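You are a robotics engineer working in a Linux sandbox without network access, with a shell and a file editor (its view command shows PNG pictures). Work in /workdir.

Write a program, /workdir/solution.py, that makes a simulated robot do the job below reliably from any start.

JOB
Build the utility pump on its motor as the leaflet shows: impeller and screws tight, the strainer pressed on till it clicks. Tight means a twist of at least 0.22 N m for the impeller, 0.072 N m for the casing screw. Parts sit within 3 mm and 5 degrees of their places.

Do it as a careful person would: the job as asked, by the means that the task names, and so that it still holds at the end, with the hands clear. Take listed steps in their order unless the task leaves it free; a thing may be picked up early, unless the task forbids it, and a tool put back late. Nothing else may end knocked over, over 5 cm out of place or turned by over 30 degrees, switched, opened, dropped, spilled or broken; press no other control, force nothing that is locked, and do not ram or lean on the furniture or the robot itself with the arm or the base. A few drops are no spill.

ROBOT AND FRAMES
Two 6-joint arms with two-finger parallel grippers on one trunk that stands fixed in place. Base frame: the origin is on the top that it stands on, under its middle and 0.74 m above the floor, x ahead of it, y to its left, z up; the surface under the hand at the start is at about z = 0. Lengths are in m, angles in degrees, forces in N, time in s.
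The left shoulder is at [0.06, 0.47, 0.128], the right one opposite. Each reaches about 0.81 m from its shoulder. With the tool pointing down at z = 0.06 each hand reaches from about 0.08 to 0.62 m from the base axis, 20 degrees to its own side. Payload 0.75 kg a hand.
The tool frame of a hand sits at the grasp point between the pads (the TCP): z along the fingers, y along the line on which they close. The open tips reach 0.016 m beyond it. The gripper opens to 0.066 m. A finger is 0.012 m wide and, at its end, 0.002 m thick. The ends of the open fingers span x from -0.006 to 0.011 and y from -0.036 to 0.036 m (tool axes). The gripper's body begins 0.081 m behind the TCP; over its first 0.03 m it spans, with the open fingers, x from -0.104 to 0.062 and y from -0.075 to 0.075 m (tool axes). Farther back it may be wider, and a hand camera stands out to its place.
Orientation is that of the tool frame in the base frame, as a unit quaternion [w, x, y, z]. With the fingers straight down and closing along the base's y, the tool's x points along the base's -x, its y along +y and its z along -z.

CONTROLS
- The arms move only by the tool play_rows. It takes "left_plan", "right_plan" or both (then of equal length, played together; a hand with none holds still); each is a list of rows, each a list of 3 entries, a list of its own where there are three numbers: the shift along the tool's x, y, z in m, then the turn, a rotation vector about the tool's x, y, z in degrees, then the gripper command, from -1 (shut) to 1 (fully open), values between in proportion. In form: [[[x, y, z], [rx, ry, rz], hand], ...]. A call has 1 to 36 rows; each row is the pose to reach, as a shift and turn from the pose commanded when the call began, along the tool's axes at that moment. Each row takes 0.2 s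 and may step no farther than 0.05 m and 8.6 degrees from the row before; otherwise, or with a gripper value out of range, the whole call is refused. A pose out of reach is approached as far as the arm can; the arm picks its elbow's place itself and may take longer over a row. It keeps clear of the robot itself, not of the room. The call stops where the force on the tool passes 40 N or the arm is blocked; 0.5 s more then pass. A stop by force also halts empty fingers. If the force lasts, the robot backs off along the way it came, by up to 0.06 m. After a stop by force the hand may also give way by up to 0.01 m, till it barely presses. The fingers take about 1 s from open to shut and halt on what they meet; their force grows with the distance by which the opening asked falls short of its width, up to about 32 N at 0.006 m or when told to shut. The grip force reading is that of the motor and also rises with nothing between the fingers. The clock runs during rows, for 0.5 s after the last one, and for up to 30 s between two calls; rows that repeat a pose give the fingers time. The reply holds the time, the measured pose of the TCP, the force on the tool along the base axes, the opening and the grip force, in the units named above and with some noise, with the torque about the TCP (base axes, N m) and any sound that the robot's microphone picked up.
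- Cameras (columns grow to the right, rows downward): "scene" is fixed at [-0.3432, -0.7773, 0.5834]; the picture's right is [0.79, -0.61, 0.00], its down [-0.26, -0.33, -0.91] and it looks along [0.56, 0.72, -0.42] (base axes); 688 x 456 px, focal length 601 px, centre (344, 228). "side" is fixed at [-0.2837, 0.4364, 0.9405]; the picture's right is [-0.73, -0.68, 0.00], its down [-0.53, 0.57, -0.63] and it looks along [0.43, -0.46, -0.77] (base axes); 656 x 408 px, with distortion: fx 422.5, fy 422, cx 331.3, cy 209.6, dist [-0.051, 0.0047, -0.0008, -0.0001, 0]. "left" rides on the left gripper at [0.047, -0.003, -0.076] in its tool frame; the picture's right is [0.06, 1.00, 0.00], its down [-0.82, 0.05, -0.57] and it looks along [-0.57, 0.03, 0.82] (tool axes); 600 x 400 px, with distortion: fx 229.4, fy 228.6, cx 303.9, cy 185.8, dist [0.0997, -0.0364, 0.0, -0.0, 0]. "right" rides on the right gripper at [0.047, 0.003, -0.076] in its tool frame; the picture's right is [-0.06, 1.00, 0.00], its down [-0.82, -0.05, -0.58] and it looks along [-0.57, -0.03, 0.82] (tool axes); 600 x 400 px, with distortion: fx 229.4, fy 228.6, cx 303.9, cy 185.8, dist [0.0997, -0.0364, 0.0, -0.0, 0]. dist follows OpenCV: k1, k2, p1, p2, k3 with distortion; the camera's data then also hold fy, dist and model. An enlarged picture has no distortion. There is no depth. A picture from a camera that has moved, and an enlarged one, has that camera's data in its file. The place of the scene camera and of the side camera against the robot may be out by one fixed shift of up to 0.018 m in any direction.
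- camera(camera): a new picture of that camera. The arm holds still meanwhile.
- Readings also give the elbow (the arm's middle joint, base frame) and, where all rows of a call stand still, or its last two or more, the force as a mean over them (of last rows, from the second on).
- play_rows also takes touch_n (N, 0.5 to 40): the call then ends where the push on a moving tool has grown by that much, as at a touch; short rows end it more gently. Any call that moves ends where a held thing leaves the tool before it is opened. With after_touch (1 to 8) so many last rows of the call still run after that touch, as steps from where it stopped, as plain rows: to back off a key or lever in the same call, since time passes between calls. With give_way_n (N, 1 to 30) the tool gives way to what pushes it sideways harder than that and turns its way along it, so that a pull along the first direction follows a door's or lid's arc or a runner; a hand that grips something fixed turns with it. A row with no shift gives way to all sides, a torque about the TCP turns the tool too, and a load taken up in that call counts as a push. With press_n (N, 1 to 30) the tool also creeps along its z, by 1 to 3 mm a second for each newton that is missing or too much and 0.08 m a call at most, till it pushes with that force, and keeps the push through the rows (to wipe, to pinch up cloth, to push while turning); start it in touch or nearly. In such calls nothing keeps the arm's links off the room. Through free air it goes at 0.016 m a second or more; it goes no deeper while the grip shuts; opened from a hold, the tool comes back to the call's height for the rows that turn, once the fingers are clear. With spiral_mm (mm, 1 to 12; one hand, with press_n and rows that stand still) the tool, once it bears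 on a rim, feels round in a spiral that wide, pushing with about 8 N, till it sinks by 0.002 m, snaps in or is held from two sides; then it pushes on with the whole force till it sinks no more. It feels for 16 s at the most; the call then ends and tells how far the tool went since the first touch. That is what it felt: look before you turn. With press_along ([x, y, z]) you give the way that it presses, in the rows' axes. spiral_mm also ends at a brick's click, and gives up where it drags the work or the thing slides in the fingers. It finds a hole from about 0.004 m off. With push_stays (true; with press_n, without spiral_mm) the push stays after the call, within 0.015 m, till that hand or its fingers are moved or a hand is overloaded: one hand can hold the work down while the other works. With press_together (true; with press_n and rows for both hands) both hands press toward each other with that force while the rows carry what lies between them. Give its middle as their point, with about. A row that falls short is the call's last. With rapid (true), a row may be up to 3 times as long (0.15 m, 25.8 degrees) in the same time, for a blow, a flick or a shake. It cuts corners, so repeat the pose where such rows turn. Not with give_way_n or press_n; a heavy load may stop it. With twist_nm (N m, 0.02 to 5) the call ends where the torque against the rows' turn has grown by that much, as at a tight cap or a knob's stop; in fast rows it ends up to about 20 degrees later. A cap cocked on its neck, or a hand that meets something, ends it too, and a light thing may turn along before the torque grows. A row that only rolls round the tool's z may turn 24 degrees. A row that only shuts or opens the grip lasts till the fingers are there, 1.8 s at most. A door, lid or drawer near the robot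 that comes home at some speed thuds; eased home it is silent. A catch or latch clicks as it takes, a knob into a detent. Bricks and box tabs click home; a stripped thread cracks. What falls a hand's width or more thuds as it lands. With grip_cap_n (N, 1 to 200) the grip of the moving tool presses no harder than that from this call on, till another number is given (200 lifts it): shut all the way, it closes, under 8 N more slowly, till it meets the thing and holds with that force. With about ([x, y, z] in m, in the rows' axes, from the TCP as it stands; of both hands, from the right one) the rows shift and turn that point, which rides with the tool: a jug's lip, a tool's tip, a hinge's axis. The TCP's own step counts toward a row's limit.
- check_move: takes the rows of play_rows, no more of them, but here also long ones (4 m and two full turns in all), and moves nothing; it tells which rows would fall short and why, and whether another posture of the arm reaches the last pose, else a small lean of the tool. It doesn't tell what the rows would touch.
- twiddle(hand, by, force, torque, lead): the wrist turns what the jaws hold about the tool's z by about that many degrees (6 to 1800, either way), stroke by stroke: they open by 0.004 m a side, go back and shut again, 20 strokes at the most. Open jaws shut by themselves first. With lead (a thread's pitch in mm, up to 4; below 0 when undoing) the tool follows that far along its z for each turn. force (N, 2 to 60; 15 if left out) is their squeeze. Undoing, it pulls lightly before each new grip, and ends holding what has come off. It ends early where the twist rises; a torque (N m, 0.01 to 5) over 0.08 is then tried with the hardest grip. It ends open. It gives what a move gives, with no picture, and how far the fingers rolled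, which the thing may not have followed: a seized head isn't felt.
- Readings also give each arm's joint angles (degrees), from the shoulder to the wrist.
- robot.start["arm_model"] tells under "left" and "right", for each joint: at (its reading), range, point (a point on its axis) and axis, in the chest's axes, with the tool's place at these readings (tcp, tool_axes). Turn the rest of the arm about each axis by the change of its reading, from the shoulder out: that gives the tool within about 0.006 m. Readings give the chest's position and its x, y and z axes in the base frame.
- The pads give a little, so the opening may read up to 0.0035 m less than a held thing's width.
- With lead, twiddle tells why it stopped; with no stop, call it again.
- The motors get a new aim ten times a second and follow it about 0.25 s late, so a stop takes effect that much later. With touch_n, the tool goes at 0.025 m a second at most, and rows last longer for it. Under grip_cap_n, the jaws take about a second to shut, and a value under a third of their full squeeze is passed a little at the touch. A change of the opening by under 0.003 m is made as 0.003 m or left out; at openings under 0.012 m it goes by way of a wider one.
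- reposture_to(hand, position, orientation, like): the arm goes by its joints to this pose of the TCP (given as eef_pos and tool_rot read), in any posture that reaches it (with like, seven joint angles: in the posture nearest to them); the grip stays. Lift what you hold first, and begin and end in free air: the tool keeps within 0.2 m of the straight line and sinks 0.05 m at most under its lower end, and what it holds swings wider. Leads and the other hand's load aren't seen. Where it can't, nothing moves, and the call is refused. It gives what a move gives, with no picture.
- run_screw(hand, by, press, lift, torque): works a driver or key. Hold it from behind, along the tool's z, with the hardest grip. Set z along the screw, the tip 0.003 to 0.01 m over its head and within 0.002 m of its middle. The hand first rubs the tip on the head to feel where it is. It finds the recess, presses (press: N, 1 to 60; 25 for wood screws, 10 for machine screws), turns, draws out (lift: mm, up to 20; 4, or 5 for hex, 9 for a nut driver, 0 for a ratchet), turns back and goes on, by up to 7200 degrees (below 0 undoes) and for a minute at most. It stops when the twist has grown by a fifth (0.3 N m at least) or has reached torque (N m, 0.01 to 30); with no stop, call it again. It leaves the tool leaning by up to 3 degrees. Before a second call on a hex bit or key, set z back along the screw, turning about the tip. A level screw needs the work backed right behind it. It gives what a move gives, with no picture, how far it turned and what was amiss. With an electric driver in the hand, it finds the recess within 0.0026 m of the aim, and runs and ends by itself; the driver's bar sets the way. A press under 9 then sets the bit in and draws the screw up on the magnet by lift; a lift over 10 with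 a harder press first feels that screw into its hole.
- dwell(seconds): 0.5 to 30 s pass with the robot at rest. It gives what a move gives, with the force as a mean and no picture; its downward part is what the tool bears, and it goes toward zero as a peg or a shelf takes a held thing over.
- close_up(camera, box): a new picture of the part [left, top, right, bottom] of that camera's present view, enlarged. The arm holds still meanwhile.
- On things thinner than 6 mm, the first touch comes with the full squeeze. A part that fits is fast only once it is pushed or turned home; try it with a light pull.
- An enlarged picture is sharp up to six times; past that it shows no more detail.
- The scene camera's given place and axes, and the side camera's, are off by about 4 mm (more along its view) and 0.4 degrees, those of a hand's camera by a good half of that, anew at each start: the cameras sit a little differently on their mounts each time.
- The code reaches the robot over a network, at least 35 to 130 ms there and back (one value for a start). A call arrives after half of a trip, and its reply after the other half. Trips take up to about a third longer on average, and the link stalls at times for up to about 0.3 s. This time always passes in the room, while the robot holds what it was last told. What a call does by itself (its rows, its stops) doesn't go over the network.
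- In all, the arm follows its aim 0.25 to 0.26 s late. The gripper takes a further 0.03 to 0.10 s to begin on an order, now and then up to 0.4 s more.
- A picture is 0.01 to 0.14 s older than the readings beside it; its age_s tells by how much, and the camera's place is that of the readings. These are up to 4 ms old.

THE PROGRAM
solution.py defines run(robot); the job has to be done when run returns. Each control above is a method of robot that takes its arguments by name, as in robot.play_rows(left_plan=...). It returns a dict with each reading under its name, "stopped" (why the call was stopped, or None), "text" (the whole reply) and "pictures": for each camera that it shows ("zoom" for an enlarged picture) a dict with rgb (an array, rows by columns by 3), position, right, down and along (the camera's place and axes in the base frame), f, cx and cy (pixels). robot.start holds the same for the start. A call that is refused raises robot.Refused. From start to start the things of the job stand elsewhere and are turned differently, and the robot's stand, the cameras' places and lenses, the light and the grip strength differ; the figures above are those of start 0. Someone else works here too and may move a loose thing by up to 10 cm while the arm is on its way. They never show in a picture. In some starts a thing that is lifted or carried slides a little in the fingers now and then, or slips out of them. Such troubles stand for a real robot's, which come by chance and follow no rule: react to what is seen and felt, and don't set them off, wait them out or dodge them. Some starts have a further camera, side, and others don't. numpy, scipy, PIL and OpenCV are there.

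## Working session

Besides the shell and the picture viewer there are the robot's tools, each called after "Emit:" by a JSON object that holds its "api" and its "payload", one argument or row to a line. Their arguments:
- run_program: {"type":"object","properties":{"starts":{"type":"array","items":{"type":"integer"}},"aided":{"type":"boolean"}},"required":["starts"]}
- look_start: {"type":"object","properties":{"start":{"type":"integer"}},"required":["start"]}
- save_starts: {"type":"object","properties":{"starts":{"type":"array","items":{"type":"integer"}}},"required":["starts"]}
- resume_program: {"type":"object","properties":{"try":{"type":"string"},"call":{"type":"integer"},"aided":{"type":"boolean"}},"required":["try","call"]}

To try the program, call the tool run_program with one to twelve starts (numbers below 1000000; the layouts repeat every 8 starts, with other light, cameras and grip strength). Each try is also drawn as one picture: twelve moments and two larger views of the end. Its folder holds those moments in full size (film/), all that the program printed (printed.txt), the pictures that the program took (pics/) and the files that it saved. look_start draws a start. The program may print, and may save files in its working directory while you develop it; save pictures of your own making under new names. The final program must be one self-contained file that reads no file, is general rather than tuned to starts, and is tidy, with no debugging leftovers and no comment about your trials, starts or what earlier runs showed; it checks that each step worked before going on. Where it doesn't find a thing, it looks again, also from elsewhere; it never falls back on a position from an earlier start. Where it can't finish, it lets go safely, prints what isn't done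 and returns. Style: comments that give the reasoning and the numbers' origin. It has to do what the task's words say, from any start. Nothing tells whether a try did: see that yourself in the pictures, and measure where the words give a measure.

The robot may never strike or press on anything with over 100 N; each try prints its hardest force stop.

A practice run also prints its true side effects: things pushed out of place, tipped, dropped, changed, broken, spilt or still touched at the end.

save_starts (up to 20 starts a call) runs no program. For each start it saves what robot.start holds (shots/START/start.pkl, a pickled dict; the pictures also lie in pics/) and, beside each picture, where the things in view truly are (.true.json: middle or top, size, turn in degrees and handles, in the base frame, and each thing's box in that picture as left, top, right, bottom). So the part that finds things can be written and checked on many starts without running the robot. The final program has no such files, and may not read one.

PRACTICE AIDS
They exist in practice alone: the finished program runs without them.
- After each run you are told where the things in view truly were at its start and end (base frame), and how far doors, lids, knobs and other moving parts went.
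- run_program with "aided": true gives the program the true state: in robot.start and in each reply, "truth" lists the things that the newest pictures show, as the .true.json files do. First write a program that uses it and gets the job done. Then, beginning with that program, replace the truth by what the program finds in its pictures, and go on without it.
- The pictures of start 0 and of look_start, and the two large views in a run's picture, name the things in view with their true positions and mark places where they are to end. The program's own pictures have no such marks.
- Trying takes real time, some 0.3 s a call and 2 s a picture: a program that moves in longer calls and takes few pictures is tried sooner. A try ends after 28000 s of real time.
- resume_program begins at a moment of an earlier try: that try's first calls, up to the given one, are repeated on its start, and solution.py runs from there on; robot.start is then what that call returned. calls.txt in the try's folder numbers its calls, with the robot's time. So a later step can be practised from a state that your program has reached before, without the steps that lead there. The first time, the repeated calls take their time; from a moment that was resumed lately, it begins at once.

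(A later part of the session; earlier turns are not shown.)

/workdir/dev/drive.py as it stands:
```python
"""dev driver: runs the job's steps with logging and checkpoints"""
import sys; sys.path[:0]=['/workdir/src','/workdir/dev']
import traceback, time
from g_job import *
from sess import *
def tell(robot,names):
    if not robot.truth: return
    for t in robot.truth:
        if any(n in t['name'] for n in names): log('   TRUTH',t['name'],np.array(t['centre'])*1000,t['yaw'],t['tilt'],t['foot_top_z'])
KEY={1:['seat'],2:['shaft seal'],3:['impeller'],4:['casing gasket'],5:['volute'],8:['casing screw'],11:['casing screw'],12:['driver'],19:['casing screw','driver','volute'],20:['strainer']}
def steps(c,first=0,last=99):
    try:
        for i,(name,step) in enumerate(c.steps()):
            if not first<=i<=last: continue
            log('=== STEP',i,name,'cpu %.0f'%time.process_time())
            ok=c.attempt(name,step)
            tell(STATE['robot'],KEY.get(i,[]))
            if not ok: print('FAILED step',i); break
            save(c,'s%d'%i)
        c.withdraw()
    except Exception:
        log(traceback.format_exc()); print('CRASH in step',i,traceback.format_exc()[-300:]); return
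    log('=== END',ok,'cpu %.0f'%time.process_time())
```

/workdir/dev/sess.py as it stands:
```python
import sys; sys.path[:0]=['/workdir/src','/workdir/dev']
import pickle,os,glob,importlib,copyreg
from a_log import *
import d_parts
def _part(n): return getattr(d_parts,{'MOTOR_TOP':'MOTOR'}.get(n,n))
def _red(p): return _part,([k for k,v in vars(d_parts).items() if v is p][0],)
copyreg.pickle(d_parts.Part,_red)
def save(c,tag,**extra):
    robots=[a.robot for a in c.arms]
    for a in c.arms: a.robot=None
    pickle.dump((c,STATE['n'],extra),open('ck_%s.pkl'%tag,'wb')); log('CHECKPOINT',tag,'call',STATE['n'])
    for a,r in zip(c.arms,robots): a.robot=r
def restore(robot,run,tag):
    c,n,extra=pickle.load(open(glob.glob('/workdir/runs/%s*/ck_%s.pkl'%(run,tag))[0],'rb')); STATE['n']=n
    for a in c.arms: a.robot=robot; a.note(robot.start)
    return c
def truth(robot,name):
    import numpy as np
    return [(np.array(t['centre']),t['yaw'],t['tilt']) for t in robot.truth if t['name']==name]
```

```bash
cd /workdir; grep -v -e calibration -e '  land' -e check_move -e 'bit at' -e 'held s' -e '] screw ' -e CHECKP -e play_rows runs/056_start42/log.txt | awk '/=== STEP 1[3-8]/{s=1} /=== STEP 19/{s=0} !(s&&/locate|STOPPED/)' | cut -c1-130 | sed 's/stopped in row.*//' | head -90
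```

```text
[805 0s] === STEP 12 bring the screwdriver within reach cpu 1
[810 1078s]     locate 0.57 234 [-0.28  1.54 -1.29] [-1.29  0.03  0.37]
[811 1078s]     locate 0.78 399 [-0.49  0.43 -3.82] [-0.39  0.19 87.85]
[811 1078s] spot [ 0.16 -0.06  0.  ] 15.440037453175293
[814 1082s]     locate 0.66 238 [ 0.3   0.05 -1.81] [0.09 0.03 0.4 ]
[815 1082s]     locate 0.83 375 [-0.28 -0.01 -2.17] [-0.45  0.07 87.89]
[817 1084s] approach driver's stand right lean 0 turn 12
[818 1084s]     locate 0.71 293 [ 0.42 -0.16  0.4 ] [ 0.05  0.42 -0.07]
[821 1088s]     locate 0.73 333 [ 0.2  -0.32 -0.27] [ 0.04  0.24 -0.02]
[824 1092s] shut 59.8 [ 0.51 -0.19  0.48] [ 0.02 -0.01  5.74]
[840 1114s]     locate 0.48 211 [ 2.2  -0.63  0.04] [2.41 1.62 0.31]
[841 1114s]     locate 0.81 351 [-0.42 -0.01 -1.31] [-0.09  0.22 -1.78]
[841 1114s]    TRUTH stubby screwdriver [160. -55.  54.] 104.0 86 [0.005, 0.103]
[841 1114s]    TRUTH driver holder [160. -60.  18.] -92.0 0 [0.0, 0.036]
[841 1114s] === STEP 13 tighten the first screw cpu 5
[845 1122s] approach screwdriver left lean 0 turn 3
[851 1129s] shut 33.2 [ 1.44 -0.51  3.1 ] [ 2.69 -9.08  5.77]
[856 1139s] tighten 0 lean 0
[859 1141s] YAW [123.0, 144.0, 142.0]
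[868 1167s] rolled 135 False None
[872 1172s] YAW [-117.0, 144.0, 142.0]
[878 1196s] rolled 69 True '
[880 1199s] === STEP 14 tighten the second screw cpu 7
[883 1210s] tighten 1 lean 0
[886 1212s] YAW [44.0, 144.0, 142.0]
[893 1235s] rolled 135 False None
[897 1241s] YAW [47.0, -125.0, 142.0]
[906 1265s] rolled -40 True '
[908 1267s] === STEP 15 tighten the third screw cpu 7
[910 1272s] tighten 2 lean 0
[913 1273s] YAW [47.0, 137.0, 142.0]
[920 1298s] rolled 135 False None
[924 1303s] YAW [47.0, 137.0, -130.0]
[930 1326s] rolled 76 True '
[932 1329s] === STEP 16 check the first screw cpu 8
[935 1338s] tighten 0 lean 0
[938 1340s] YAW [47.0, 137.0, 112.0]
[945 1352s] rolled -113 True '
[947 1354s] === STEP 17 check the second screw cpu 8
[949 1356s] tighten 1 lean 0
[952 1358s] YAW [43.0, 137.0, 112.0]
[959 1370s] rolled -121 True '
[961 1373s] === STEP 18 check the third screw cpu 9
[963 1374s] tighten 2 lean 0
[966 1376s] YAW [43.0, 130.0, 112.0]
[973 1389s] rolled -103 True '
[975 1391s] === STEP 19 put the screwdriver back cpu 9
[978 1396s]     locate 0.72 358 [ 1.77 -0.14 -1.9 ] [ 0.2  -0.86 -0.01]
[981 1398s]     locate 0.69 230 [-0.05  0.05 -0.06] [ 0.03  0.01 -0.06]
[981 1398s]     locate 0.82 138 [-0.94 -0.26 -0.05] [ 0.05 -0.05  0.27]
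[981 1398s] line up [ 1.01  3.61 41.22]
[984 1402s]     locate 0.70 230 [-0.   -0.04  0.01] [-0.02  0.    0.01]
[984 1402s]     locate 0.78 140 [-0.09  0.19  0.04] [-0.04  0.04 -0.27]
[984 1402s] line up [ 0.67  1.54 15.59]
[988 1408s]     locate 0.70 230 [0.   0.01 0.01] [ 0.   -0.    0.02]
[988 1408s]     locate 0.73 143 [-0.12 -0.05  0.04] [-0.04  0.04 -0.01]
[988 1408s] line up [-0.05 -0.13  7.35]
[992 1411s]     locate 0.70 206 [ 0.04 -0.04  0.01] [-0.03 -0.03  0.03]
[992 1411s] lowered [-0.38 -0.08 -6.12] -0.1 [ 1.2 -1.7  4. ]
[1000 1422s]     locate 0.30 223 [-0.42 -0.56  1.02] [-1.23 -3.16  0.13]
[1000 1422s] TROUBLE put the screwdriver back the screwdriver doesn't show in its stand
[1006 1427s]     locate 0.66 191 [ 4.93 -0.91  1.88] [ -5.04   0.77 177.93]
[1006 1427s] identify screwdriver 0.33 191 [160.31 -56.61   6.88] -82
[1010 1430s]     locate 0.75 186 [5.37 1.   1.33] [ -4.79  -0.86 178.03]
[1010 1430s] identify screwdriver 0.75 186 [160.12 -56.85   6.33] -82
[1013 1434s]     locate 0.75 212 [-0.6   0.15  0.14] [0.86 0.14 0.5 ]
[1014 1434s]     locate 0.83 355 [-0.43 -0.66 -1.1 ] [-0.06  0.32 -1.88]
[1014 1434s] TROUBLE put the screwdriver back neither arm can get at the driver's stand
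[1019 1440s]     locate 0.71 226 [ 0.7   0.35 -0.36] [ 0.08 -0.15 -0.06]
[1020 1440s]     locate 0.82 349 [-0.68 -0.7  -1.39] [-0.21  0.33 -1.9 ]
[1020 1440s] TROUBLE put the screwdriver back neither arm can get at the driver's stand
[1025 1445s]     locate 0.76 212 [-0.79 -0.09  0.1 ] [-0.02  0.12  0.05]
[1026 1445s]     locate 0.82 348 [-0.67 -0.71 -1.25] [-0.09  0.35 -1.79]
[1026 1445s] TROUBLE put the screwdriver back neither arm can get at the driver's stand
[1031 1450s]     locate 0.75 217 [ 0.27 -0.09  0.03] [-0.06  0.   -0.06]
[1032 1450s]     locate 0.82 353 [-0.65 -0.82 -1.27] [-0.1   0.34 -1.88]
[1032 1450s] TROUBLE put the screwdriver back neither arm can get at the driver's stand
[1032 1450s]    TRUTH volute casing [135.  69. 129.] -90.0 0 [0.104, 0.154]
[1032 1450s]    TRUTH casing screw [186.  80. 119.] 43.0 0 [0.095, 0.144]
[1032 1450s]    TRUTH casing screw [ 92. 129. 119.] 130.0 0 [0.095, 0.144]
[1032 1450s]    TRUTH casing screw [ 92.  31. 119.] 111.0 0 [0.095, 0.144]
[1032 1450s]    TRUTH stubby screwdriver [160. -56.  54.] 94.0 81 [0.004, 0.104]
[1032 1450s]    TRUTH driver holder [160. -59.  18.] -92.0 0 [0.0, 0.036]
[1034 1454s] === END False cpu 14
```

```bash
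cd /workdir; wc -l src/*.py dev/drive.py; ls runs | tail -8
```

```text
    83 src/a_geom.py
    38 src/a_log.py
   302 src/b_vision.py
   487 src/c_arm.py
   150 src/d_parts.py
   309 src/e_cell.py
   390 src/f_hands.py
   448 src/g_job.py
    23 dev/drive.py
  2230 total
054_start44
054_start45
054_start46
054_start47
055_start48
055_start50
055_start53
056_start42
```

```bash
cd /workdir; cat src/g_job.py
```

```text
from f_hands import *  # BUILD-DROP


# ---------------------------------------------------------------------------------------
# The job, in the leaflet's order
# ---------------------------------------------------------------------------------------

# Where each part's foot belongs, above the motor's flange: measured on the built pump.
FOOT = {SEAT: 0.0, SEAL: 10 * MM, IMPELLER: 22 * MM, GASKET: 0.0, CASING: 3.6 * MM, STRAINER: 40.3 * MM}
EAR_HEIGHT = 39.2 * MM  # the tops of the casing's ears
SEATED = 40.1 * MM  # a screw head's underside, once it bears on its ear
SCREW_PITCH = 0.8 * MM
# Twist beyond the wrist's own friction. That is known to 0.03 N m only, so these are two
# thirds more than the job asks.
IMPELLER_TWIST, SCREW_TWIST = 0.36, 0.12


def driver_pose(arm, point, lean, tip=UP * 87 * MM):
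    """The hand at the start of a stroke, with the driver's tip (in the tool's frame) at a point."""
    result = hand_pose((0, 0, 0), arm.outward(point), lean) @ turn_z(-140)
    result[:3, 3] = point - result[:3, :3] @ tip
    return result


def least_lean(arm, screw):
    """How far the driver has to lean for an arm to bring it over a screw."""
    above = carry(screw, UP * (SCREW.height + 18 * MM))
    return next((lean for lean in range(30) if arm.room(driver_pose(arm, above, lean)) > 4), 30)


class Job(Hands):
    def __init__(self, robot):
        super().__init__(robot)
        self.calibrated = set()
        self.brought = set()  # parts that have been over the motor, and may be lying on it
        self.loose = {IMPELLER, STRAINER}  # parts that may look home without being fast
        self.screws = {}  # by ear: the pose of the screw in it
        self.ears = {}  # by ear: the pose of its top
        self.stand_home = None  # where the driver's stand belongs, while it is elsewhere
        self.farthest = None  # the screw that it has been moved for

    # ----- steps that several parts share

    def home(self, part):
        return self.motor @ shift(z=FOOT[part])

    def handiest(self):
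        return self.nearest_first(self.motor)[0]

    def on_motor(self, arm, part):
        """How high a part is above its place on the motor, at its highest point, and the
        bearing of that point. None if it doesn't show there, or has to be put on anew."""
        if apart(arm.tool, self.motor) > 0.02 or part.radius > 0.04:
            self.look_at(arm, self.home(part)[:3, 3], 0.2)
        self.read_motor(arm)
        home = self.home(part)
        picture = arm.snap(*part.spots(home, 10 * MM))
        guesses = [home @ shift(z=more * MM) @ turn_z(turn) for more in (0, 3, 6, 10, 14) for turn in part.turns]
        on_shaft = part in (SEAT, SEAL, IMPELLER)
        spread = leeway(0.7, 3, 0.3 if on_shaft else 3, 4)
        seen = locate(picture, part.shape, guesses, 1.5 * MM, spread, [(MOTOR_BODY, self.motor)])
        if part is CASING:
            seen = fit_turn(picture, part, seen, spread)
        high = (seen.place - home)[2, 3] + part.radius * np.sin(np.radians(tilt(seen.place)))
        if on_shaft:  # where the line of sight to it meets the shaft tells more than its size does
            eye, top = picture.frame[:3, 3], carry(seen.place, UP * part.height)
            high += (top - eye)[2] * ((home[:2, 3] - top[:2]) @ (top - eye)[:2]) / np.sum((top - eye)[:2] ** 2)
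        log("on motor", part.name, "%.2f" % seen.score, gap(home, seen.place)[:3] / MM, np.degrees(gap(home, seen.place)[3:]), "high %.1f" % (high / MM))  # BUILD-DROP
        if seen.score < FAIR or apart(seen.place, home) > 3 * MM:
            return None
        # Nothing guides the casing's turn, and a degree puts its ears 1 mm beside the motor's.
        if part is CASING and angle_between(seen.place[:3, 0] * (1, 1, 0), home[:3, 0]) > 1.2:
            self.places[part] = upright(seen.place)
            return None
        return high, bearing(-seen.place[:3, 2])

    def fetch(self, part, height):
        """Takes a part in such a way that the hand can bring it to a height over its place."""
        arm = self.take(part, shift(z=height) @ self.home(part))
        self.brought.add(part)
        return arm

    def bring(self, arm, heights, turn=0.0):
        """Lines a hand's load up over its place on the motor, and returns that place."""
        part, casing = arm.load.part, self.home(CASING)

        def look(target):
            nonlocal casing
            self.read_load(arm)
            if part is STRAINER:  # by now the casing hides the motor
                seen = locate(arm.snap(*CASING.spots(casing)), CASING.shape, [casing], 5 * MM,
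                              leeway(2, 1, 0.5, 1), [(part.shape, arm.tool @ arm.load.held)])
                casing = seen.place if seen.score > FAIR else casing
                return pose(target[:3, :3], carry(casing, UP * (FOOT[part] - FOOT[CASING])))
            if part is not CASING:
                self.read_motor(arm)
            return pose(target[:3, :3], self.home(part)[:3, 3])

        foot = self.home(part)[:3, 3]
        target = self.home(part) if part is CASING else facing(arm.load.held, foot, arm.outward(foot) + turn)
        return self.line_up(arm, target, heights, look)

    def press_on(self, part, heights, most, least=10):
        """Presses a part on from the last of some heights, which is 4 mm over what it goes onto."""
        arm = self.fetch(part, heights[1])
        for _ in range(4):
            target = self.bring(arm, heights)
            self.press(arm, target @ inverse(arm.load.held), arm.load.held[:3, 3], most, least)
            if arm.clicked:
                self.loose.discard(part)
            if (arm.tool @ arm.load.held - target)[2, 3] < heights[-1] - 6 * MM:
                self.let_go(arm)
                return arm
            arm.rise(15 * MM, 5 * MM)
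        raise Trouble(f"the {part.name} keeps coming down on a rim")

    def mount(self, part, put, tolerance, push):
        """Has a part put on the motor, unless an earlier try has left it there, and then
        pushed or turned on until it is fast and a picture shows it home."""
        arm = self.handiest()
        if part not in self.brought or self.on_motor(arm, part) is None:
            arm = put()
        for _ in range(4):
            seen = self.on_motor(arm, part)
            if seen is None:
                raise Trouble(f"the {part.name} doesn't show on the motor as it should")
            if seen[0] < tolerance and part not in self.loose:
                self.places.pop(part, None)
                self.built.append((part, shift(z=FOOT[part])))
                return
            arm = self.handiest()
            push(arm, seen[1])
        raise Trouble(f"the {part.name} stays loose, or {seen[0] / MM:.0f} mm high")

    # ----- the steps

    def get_ready(self):
        for arm in self.arms:
            if arm not in self.calibrated:
                self.read_fingers(arm)
                if MOTOR not in self.places:
                    self.find_motor(arm)
                self.calibrate(arm)
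                self.calibrated.add(arm)
        self.search([CASING, GASKET, HOLDER, IMPELLER, STRAINER, DRIVER, SEAT, SEAL])

    def fit_ring(self, part):
        """The seat slides down the shaft freely; the seal is tight on it and takes 20 N."""
        clear = MOTOR.height - FOOT[part]
        top = self.home(part)[:3, 3] + UP * part.height
        self.mount(part, lambda: self.press_on(part, (clear + 22 * MM, clear + 4 * MM), 30), 2.2 * MM,
                   lambda arm, _: self.push_with_tips(arm, top, arm.outward(top), 12 * MM, 40))

    def start_impeller(self):
        """The impeller only perches on the shaft's end, so it gets a first turn in the hand."""
        clear = MOTOR.height - FOOT[IMPELLER]
        arm = self.fetch(IMPELLER, clear + 4 * MM)
        target = self.bring(arm, (clear + 25 * MM, clear + 4 * MM), 135)
        if np.linalg.norm(arm.load.held[:2, 3]) > 2.5 * MM or tilt(arm.load.held) > 4:
            raise Trouble("the impeller has slid off the wrist's axis")
        arm.sink((arm.tool @ arm.load.held - target)[2, 3] - clear + 4 * MM)  # to the shaft, and 4 N onto it
        arm.roll_to(135, 12, twist_nm=0.1)
        self.let_go(arm)
        return arm

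    def twist_up(self, arm, twist, step, steps):
        """Turns on step by step until the wrist's twist reaches a figure, and tells if it did."""
        for _ in range(steps):
            if not arm.roll_to(arm.rolled + step):
                break
            readings = [arm.twist]
            while len(readings) < 3 and np.mean(readings) > twist - 0.03:  # a reading's noise is 0.02
                arm.hold_still()
                readings.append(arm.twist)
            log("  twist", np.array(readings), "roll %.1f" % arm.rolled)  # BUILD-DROP
            if np.mean(readings) >= twist:
                return True
        return False

    def turn_impeller(self, arm, _):
        """Strokes of 270 degrees, with a grip light enough to slip, then tightening with a hard one."""
        tips = FOOT[IMPELLER] - 2 * MM  # the pads then cover the disc's rim all the way down
        start = hand_pose(self.motor[:3, 3] + UP * (tips + TIPS), arm.outward(self.motor[:3, 3]) + 135)
        self.travel(arm, [shift(z=30 * MM) @ start], OPENING)
        if arm.come_down(start, np.zeros(3), 20 * MM) > 3 * MM:
            raise Trouble("the fingers came down on the impeller")
        free, tight = [], False
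        for _ in range(12):  # 5.9 mm of thread at a pitch of 1.25 take 7 strokes
            arm.settle(start, np.zeros(3), 8 * MM)
            arm.shut(15)
            if abs(arm.opening - 2 * IMPELLER.radius) > 4 * MM:
                break
            if arm.roll_to(135, 12, twist_nm=0.1):
                free.append(arm.twist)
            else:
                arm.shut()
                tight = self.twist_up(arm, np.median(free or [0.16]) + IMPELLER_TWIST, 2.5, 14)
            log("stroke", "%.0f" % arm.rolled, np.array(free), (arm.tool - start)[:3, 3] / MM, arm.force)  # BUILD-DROP
            if tight:
                self.loose.discard(IMPELLER)
                break
            arm.roll_to(-135, opening=OPENING)
        arm.open_to(OPENING)
        arm.rise(HOVER)

    def lay_gasket(self):
        """The finger inside the ring has to stay above the spigot, so the ring is let go
        6 mm up, where it sticks."""
        arm = self.fetch(GASKET, 22 * MM)
        target = self.bring(arm, (50 * MM, 22 * MM))
        arm.sink_to(target[2, 3] + 10.5 * MM, (0, 0, TIPS))
        self.let_go(arm, 13 * MM)  # any wider, and the inner finger would meet the impeller
        return arm

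    def push_gasket(self, arm, highest):
        """Pushed at one point, the ring would seesaw; so it is pushed at three."""
        for where in highest + np.array([0, 120, -120]):
            point = self.motor[:3, 3] + polar(47 * MM, where, GASKET.height)
            outward = arm.outward(point)
            self.push_with_tips(arm, point, outward + wrap(where - 90 - outward, 180), 0.0, 25)

    def fit_casing(self):
        top = self.home(CASING)[:3, 3] + UP * CASING.height
        self.mount(CASING, lambda: self.press_on(CASING, (52 * MM, 33 * MM, 10 * MM), 25, 15), 2.5 * MM,
                   lambda arm, _: self.push_with_tips(arm, top, arm.outward(top), 30 * MM, 25))

    def see_screw(self, arm, ear, spread, picture=None):
        """Measures the place of the screw in an ear anew, and tells whether it shows."""
        screw = self.screws[ear]
        picture = picture or arm.snap((carry(screw, UP * SHANK), 0.032))
        screens = [(EAR_TOP, self.ears[ear])] + ([(arm.load.part.shape, arm.tool @ arm.load.held)] if arm.load else [])
        seen = locate(picture, SCREW.shape, [screw], 3 * MM, spread, screens)
        log("screw", ear, "%.2f" % seen.score, (seen.place - self.ears[ear])[:2, 3] / MM, "head %.2f" % ((seen.place[2, 3] + SHANK - MOTOR.rests) / MM))  # BUILD-DROP
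        if seen.score > FAIR:
            self.screws[ear] = upright(seen.place)
        return seen.score > FAIR

    def insert_screw(self, ear):
        """Let go half way in, a screw drops down its ear to the thread in the flange."""
        top = self.motor @ shift(*EARS[ear] * MM, EAR_HEIGHT)
        arm = self.take(SCREW, shift(z=20 * MM) @ top)
        self.ears[ear] = self.lower_into(arm, EAR_TOP, top, np.zeros(3), 18 * MM, arm.outward(top[:3, 3]))
        self.let_go(arm)
        self.screws[ear] = shift(z=-EAR_HEIGHT) @ self.ears[ear]
        if not self.see_screw(arm, ear, leeway(0.7, 2, 0.3)):
            raise Trouble("a screw doesn't show in its ear")

    def run_screw_down(self, ear):
        """The fingers are quicker than the driver and can't slip off, but are too weak to
        tighten. They stop short of the seat, as one seated screw would cock the casing."""
        arm, pads = self.handiest(), np.array([3 * MM, 0, TIPS])

        def tips():
            head = carry(self.screws[ear], UP * (SHANK - 1 * MM))
            return np.r_[head[:2], max(head[2], MOTOR.rests + EAR_HEIGHT + 1.8 * MM)]

        def hand(height):
            return grip_pose(tips() + UP * height, arm.outward(tips()) + 100, 0, pads)

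        self.travel(arm, [hand(30 * MM)], 20 * MM)
        arm.land(hand(14 * MM), pads, 1.5 * MM)
        if not self.see_screw(arm, ear, leeway(1.5, 0.3, 0.3)):
            raise Trouble("a screw doesn't show in its ear")
        arm.come_down(hand(0), pads, 8 * MM)
        for _ in range(13):
            if self.screws[ear][2, 3] + SHANK < MOTOR.rests + SEATED + 1.1 * MM:
                break
            arm.settle(hand(0), pads, 6 * MM)
            arm.shut()
            if arm.opening < 6 * MM:
                arm.open_to(20 * MM)
                raise Trouble("the fingers missed a screw's head")
            free = arm.roll_to(100, twist_nm=0.1)
            arm.roll_to(-100, opening=15 * MM)
            arm.hold_still()
            self.screws[ear] = shift(z=-SCREW_PITCH * 200 / 360) @ self.screws[ear]
            self.see_screw(arm, ear, leeway(0.1, 1, 0.1))
            if not free:
                break
        arm.open_to(20 * MM)
        arm.rise(30 * MM)

    def see_driver(self):
        """Looks at the driver in its stand, and returns the stand's place."""
        arm = self.nearest_first(self.find(DRIVER))[0]
        self.look_at(arm, carry(self.places[DRIVER], UP * DRIVER.height / 2), 0.22)
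        if not self.look_again(arm, DRIVER, 5 * MM):
            raise Trouble("the screwdriver doesn't show in its stand")
        self.see_stand(arm, self.places[DRIVER])
        return self.places[STAND]

    def move_stand(self, spot):
        """Carries the stand, with the driver in it, to a spot on the bench, without turning it."""
        def there(place):
            return shift(*spot[:2] - place[:2, 3]) @ place

        if apart(self.see_driver(), shift(*spot)) > 0.02:
            arm = self.take(STAND, there(self.places[STAND]))
            self.set_down(arm, there(arm.load.origin))
            if apart(self.see_driver(), shift(*spot)) > 0.02:
                raise Trouble("the screwdriver's stand isn't where it was set down")

    def hand_driver_over(self):
        """Leaning by more than 12 degrees, the bit slips in the cross. If the arm on the
        driver's side would have to, it brings the driver to where the other arm can take it."""
        arm = self.nearest_first(self.find(DRIVER) if self.stand_home is None else self.stand_home)[0]
        other = next(each for each in self.arms if each is not arm)
        farthest = max(self.screws.values(), key=partial(least_lean, arm))
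        if least_lean(arm, farthest) <= 12 or least_lean(other, farthest) > 0:
            return
        if self.stand_home is None:
            self.stand_home = self.see_driver()

        def ease(spot):  # both arms have to lift their load there, and to keep off the mast
            return min(arm.room(hand_pose(spot + UP * 0.09, arm.outward(spot))),
                       other.room(hand_pose(spot + UP * 0.15, other.outward(spot))), (np.linalg.norm(spot) - 0.14) / 0.002)

        # Beside the jig, as the leaflet stands behind it.
        spots = [np.array([x, y, 0]) for x in np.arange(0, 0.35, 0.01) for y in np.arange(-0.15, 0.15, 0.005)]
        spots = [spot for spot in spots if carry(inverse(self.motor), spot)[0] < 0.06
                 and self.room_at(STAND.foot + spot, (STAND, DRIVER)) > 6 * MM]
        spot = max(spots, key=ease, default=None)
        log("spot", spot, ease(spot))  # BUILD-DROP
        if spot is not None and ease(spot) > 3:
            self.farthest = farthest
            self.move_stand(spot)

    def tighten_screw(self, ear):
        """Strokes of 275 degrees, of which up to 90 go by before the bit drops into the cross.
        For the far ears the driver has to lean, which the cross allows under a firm push."""
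        arm = self.loaded_arm() or self.take(DRIVER, self.farthest)

        def recess():
            return carry(self.screws[ear], UP * SCREW.height)

        def hand(height, lean, tip=None):
            return driver_pose(arm, recess() + UP * height, lean, arm.load.held[:3, 3] if tip is None else tip)

        def in_recess():
            miss = carry(arm.tool, tip) - recess()
            log("bit at", miss / MM, arm.force, "roll %.0f" % arm.rolled)  # BUILD-DROP
            return np.linalg.norm(miss[:2]) < 2.5 * MM and -9 * MM < miss[2] < -2.5 * MM

        lean = least_lean(arm, self.screws[ear])
        self.travel(arm, [hand(18 * MM, lean)])
        log("tighten", ear, "lean", lean)  # BUILD-DROP
        for _ in range(8):
            arm.roll_to(-140)
            arm.hold_still()
            picture = arm.snap(*DRIVER.spots(arm.tool @ arm.load.held), (recess(), 25 * MM))
            self.read_load(arm, picture)
            log_screws()  # BUILD-DROP
            tip = arm.load.held[:3, 3]
            if tip[2] < 79 * MM or tilt(arm.load.held) > 7:  # higher up, the pads' taper squeezes it out
                raise Trouble("the screwdriver has shifted in the fingers")
            self.see_screw(arm, ear, leeway(1.5, 0.3, 0.3), picture)
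            arm.land(hand(3 * MM, lean), tip, 0.7 * MM)
            arm.sink(carry(arm.tool, tip)[2] - recess()[2] + 4.5 * MM, 2.6 * MM)
            arm.glide(arm.aim + arm.strain(arm.joints, 11 * arm.tool[:3, 2], tip), 2)
            tight = False
            if in_recess():
                # With the wrist's axis on the screw, the driver swings into line by itself.
                arm.play([arm.aim + arm.joints_for(hand(0, lean, UP * tip[2])) - arm.joints_for(hand(0, lean))])
                # A faster turn would run on after the stop, and force the bit out of the cross.
                arm.roll_to(135, 4, twist_nm=SCREW_TWIST)
                tight = "torque" in str(arm.reply["stopped"]) and in_recess()
                log("rolled %.0f" % arm.rolled, tight, repr(arm.reply["stopped"]))  # BUILD-DROP
            arm.rise(recess()[2] + 13 * MM - carry(arm.tool, tip)[2], 6 * MM)
            if arm.adrift:
                arm.anchor()
            if tight:
                return
        raise Trouble("a screw doesn't get tight")

    def return_driver(self):
        if self.loaded_arm():
            self.put_back(self.loaded_arm())
        if self.farthest is None:
            self.see_driver()
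        else:
            self.move_stand(self.stand_home[:3, 3])

    def push_strainer(self, arm, _):
        """It drops on to 1 mm above its place, so only the click tells that it is fast. Of the
        arm's strain two thirds arrive, and the click may take 25 N."""
        top = self.home(STRAINER)[:3, 3] + UP * STRAINER.height
        self.push_with_tips(arm, top, arm.outward(top), 20 * MM, 45, 45)
        if arm.clicked:
            self.loose.discard(STRAINER)

    # ----- the whole

    def steps(self):
        ears = list(enumerate(("first", "second", "third")))
        return ([("find the motor and the parts", self.get_ready),
                 ("fit the seal seat", partial(self.fit_ring, SEAT)),
                 ("fit the shaft seal", partial(self.fit_ring, SEAL)),
                 ("screw the impeller on", partial(self.mount, IMPELLER, self.start_impeller, 2.5 * MM, self.turn_impeller)),
                 ("fit the gasket", partial(self.mount, GASKET, self.lay_gasket, 3 * MM, self.push_gasket)),
                 ("fit the casing", self.fit_casing)]
                + [(f"put the {nth} screw in", partial(self.insert_screw, ear)) for ear, nth in ears]
                + [(f"run the {nth} screw down", partial(self.run_screw_down, ear)) for ear, nth in ears]
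                + [("bring the screwdriver within reach", self.hand_driver_over)]
                # Twice round, as each screw may ease those before it.
                + [(f"{verb} the {nth} screw", partial(self.tighten_screw, ear))
                   for verb in ("tighten", "check") for ear, nth in ears]
                + [("put the screwdriver back", self.return_driver),
                   ("press the strainer on", partial(self.mount, STRAINER, partial(
                       self.press_on, STRAINER, (36 * MM, 17.5 * MM), 10), 2.5 * MM, self.push_strainer))])

    def back_off(self):
        """Frees the hands after trouble. A load goes back to its place, to be taken anew."""
        for arm in self.arms:
            if arm.tool[2, 3] < 0.25:
                arm.open_to(arm.opening + 6 * MM)
                arm.rise(HOVER, 6 * MM)
            if self.carrying(arm):
                self.put_back(arm)

    def attempt(self, name, step):
        for retry in range(5):
            self.grasp = None
            try:
                if retry:
                    self.back_off()
                step()
                return True
            except Trouble as trouble:
                print(f"Trying to {name}: {trouble}.")
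                log("TROUBLE", name, trouble)  # BUILD-DROP
                self.spoilt += [self.grasp] if self.grasp else []
        return False

    def withdraw(self):
        """Leaves the hands empty and clear of everything, whatever has gone before."""
        if self.loaded_arm() and not self.attempt("put down what is held", self.back_off):
            self.attempt("lay it on the bench", self.lay_down)
        for arm in self.arms:
            self.attempt(f"park the {arm.name} arm", partial(self.park, arm))


def run(robot):
    job = Job(robot)
    left = job.steps()
    while left and job.attempt(*left[0]):
        left.pop(0)
    job.withdraw()
    print("Not done: " + ", ".join(name for name, _ in left) + "." if left else "The pump is built.")
```

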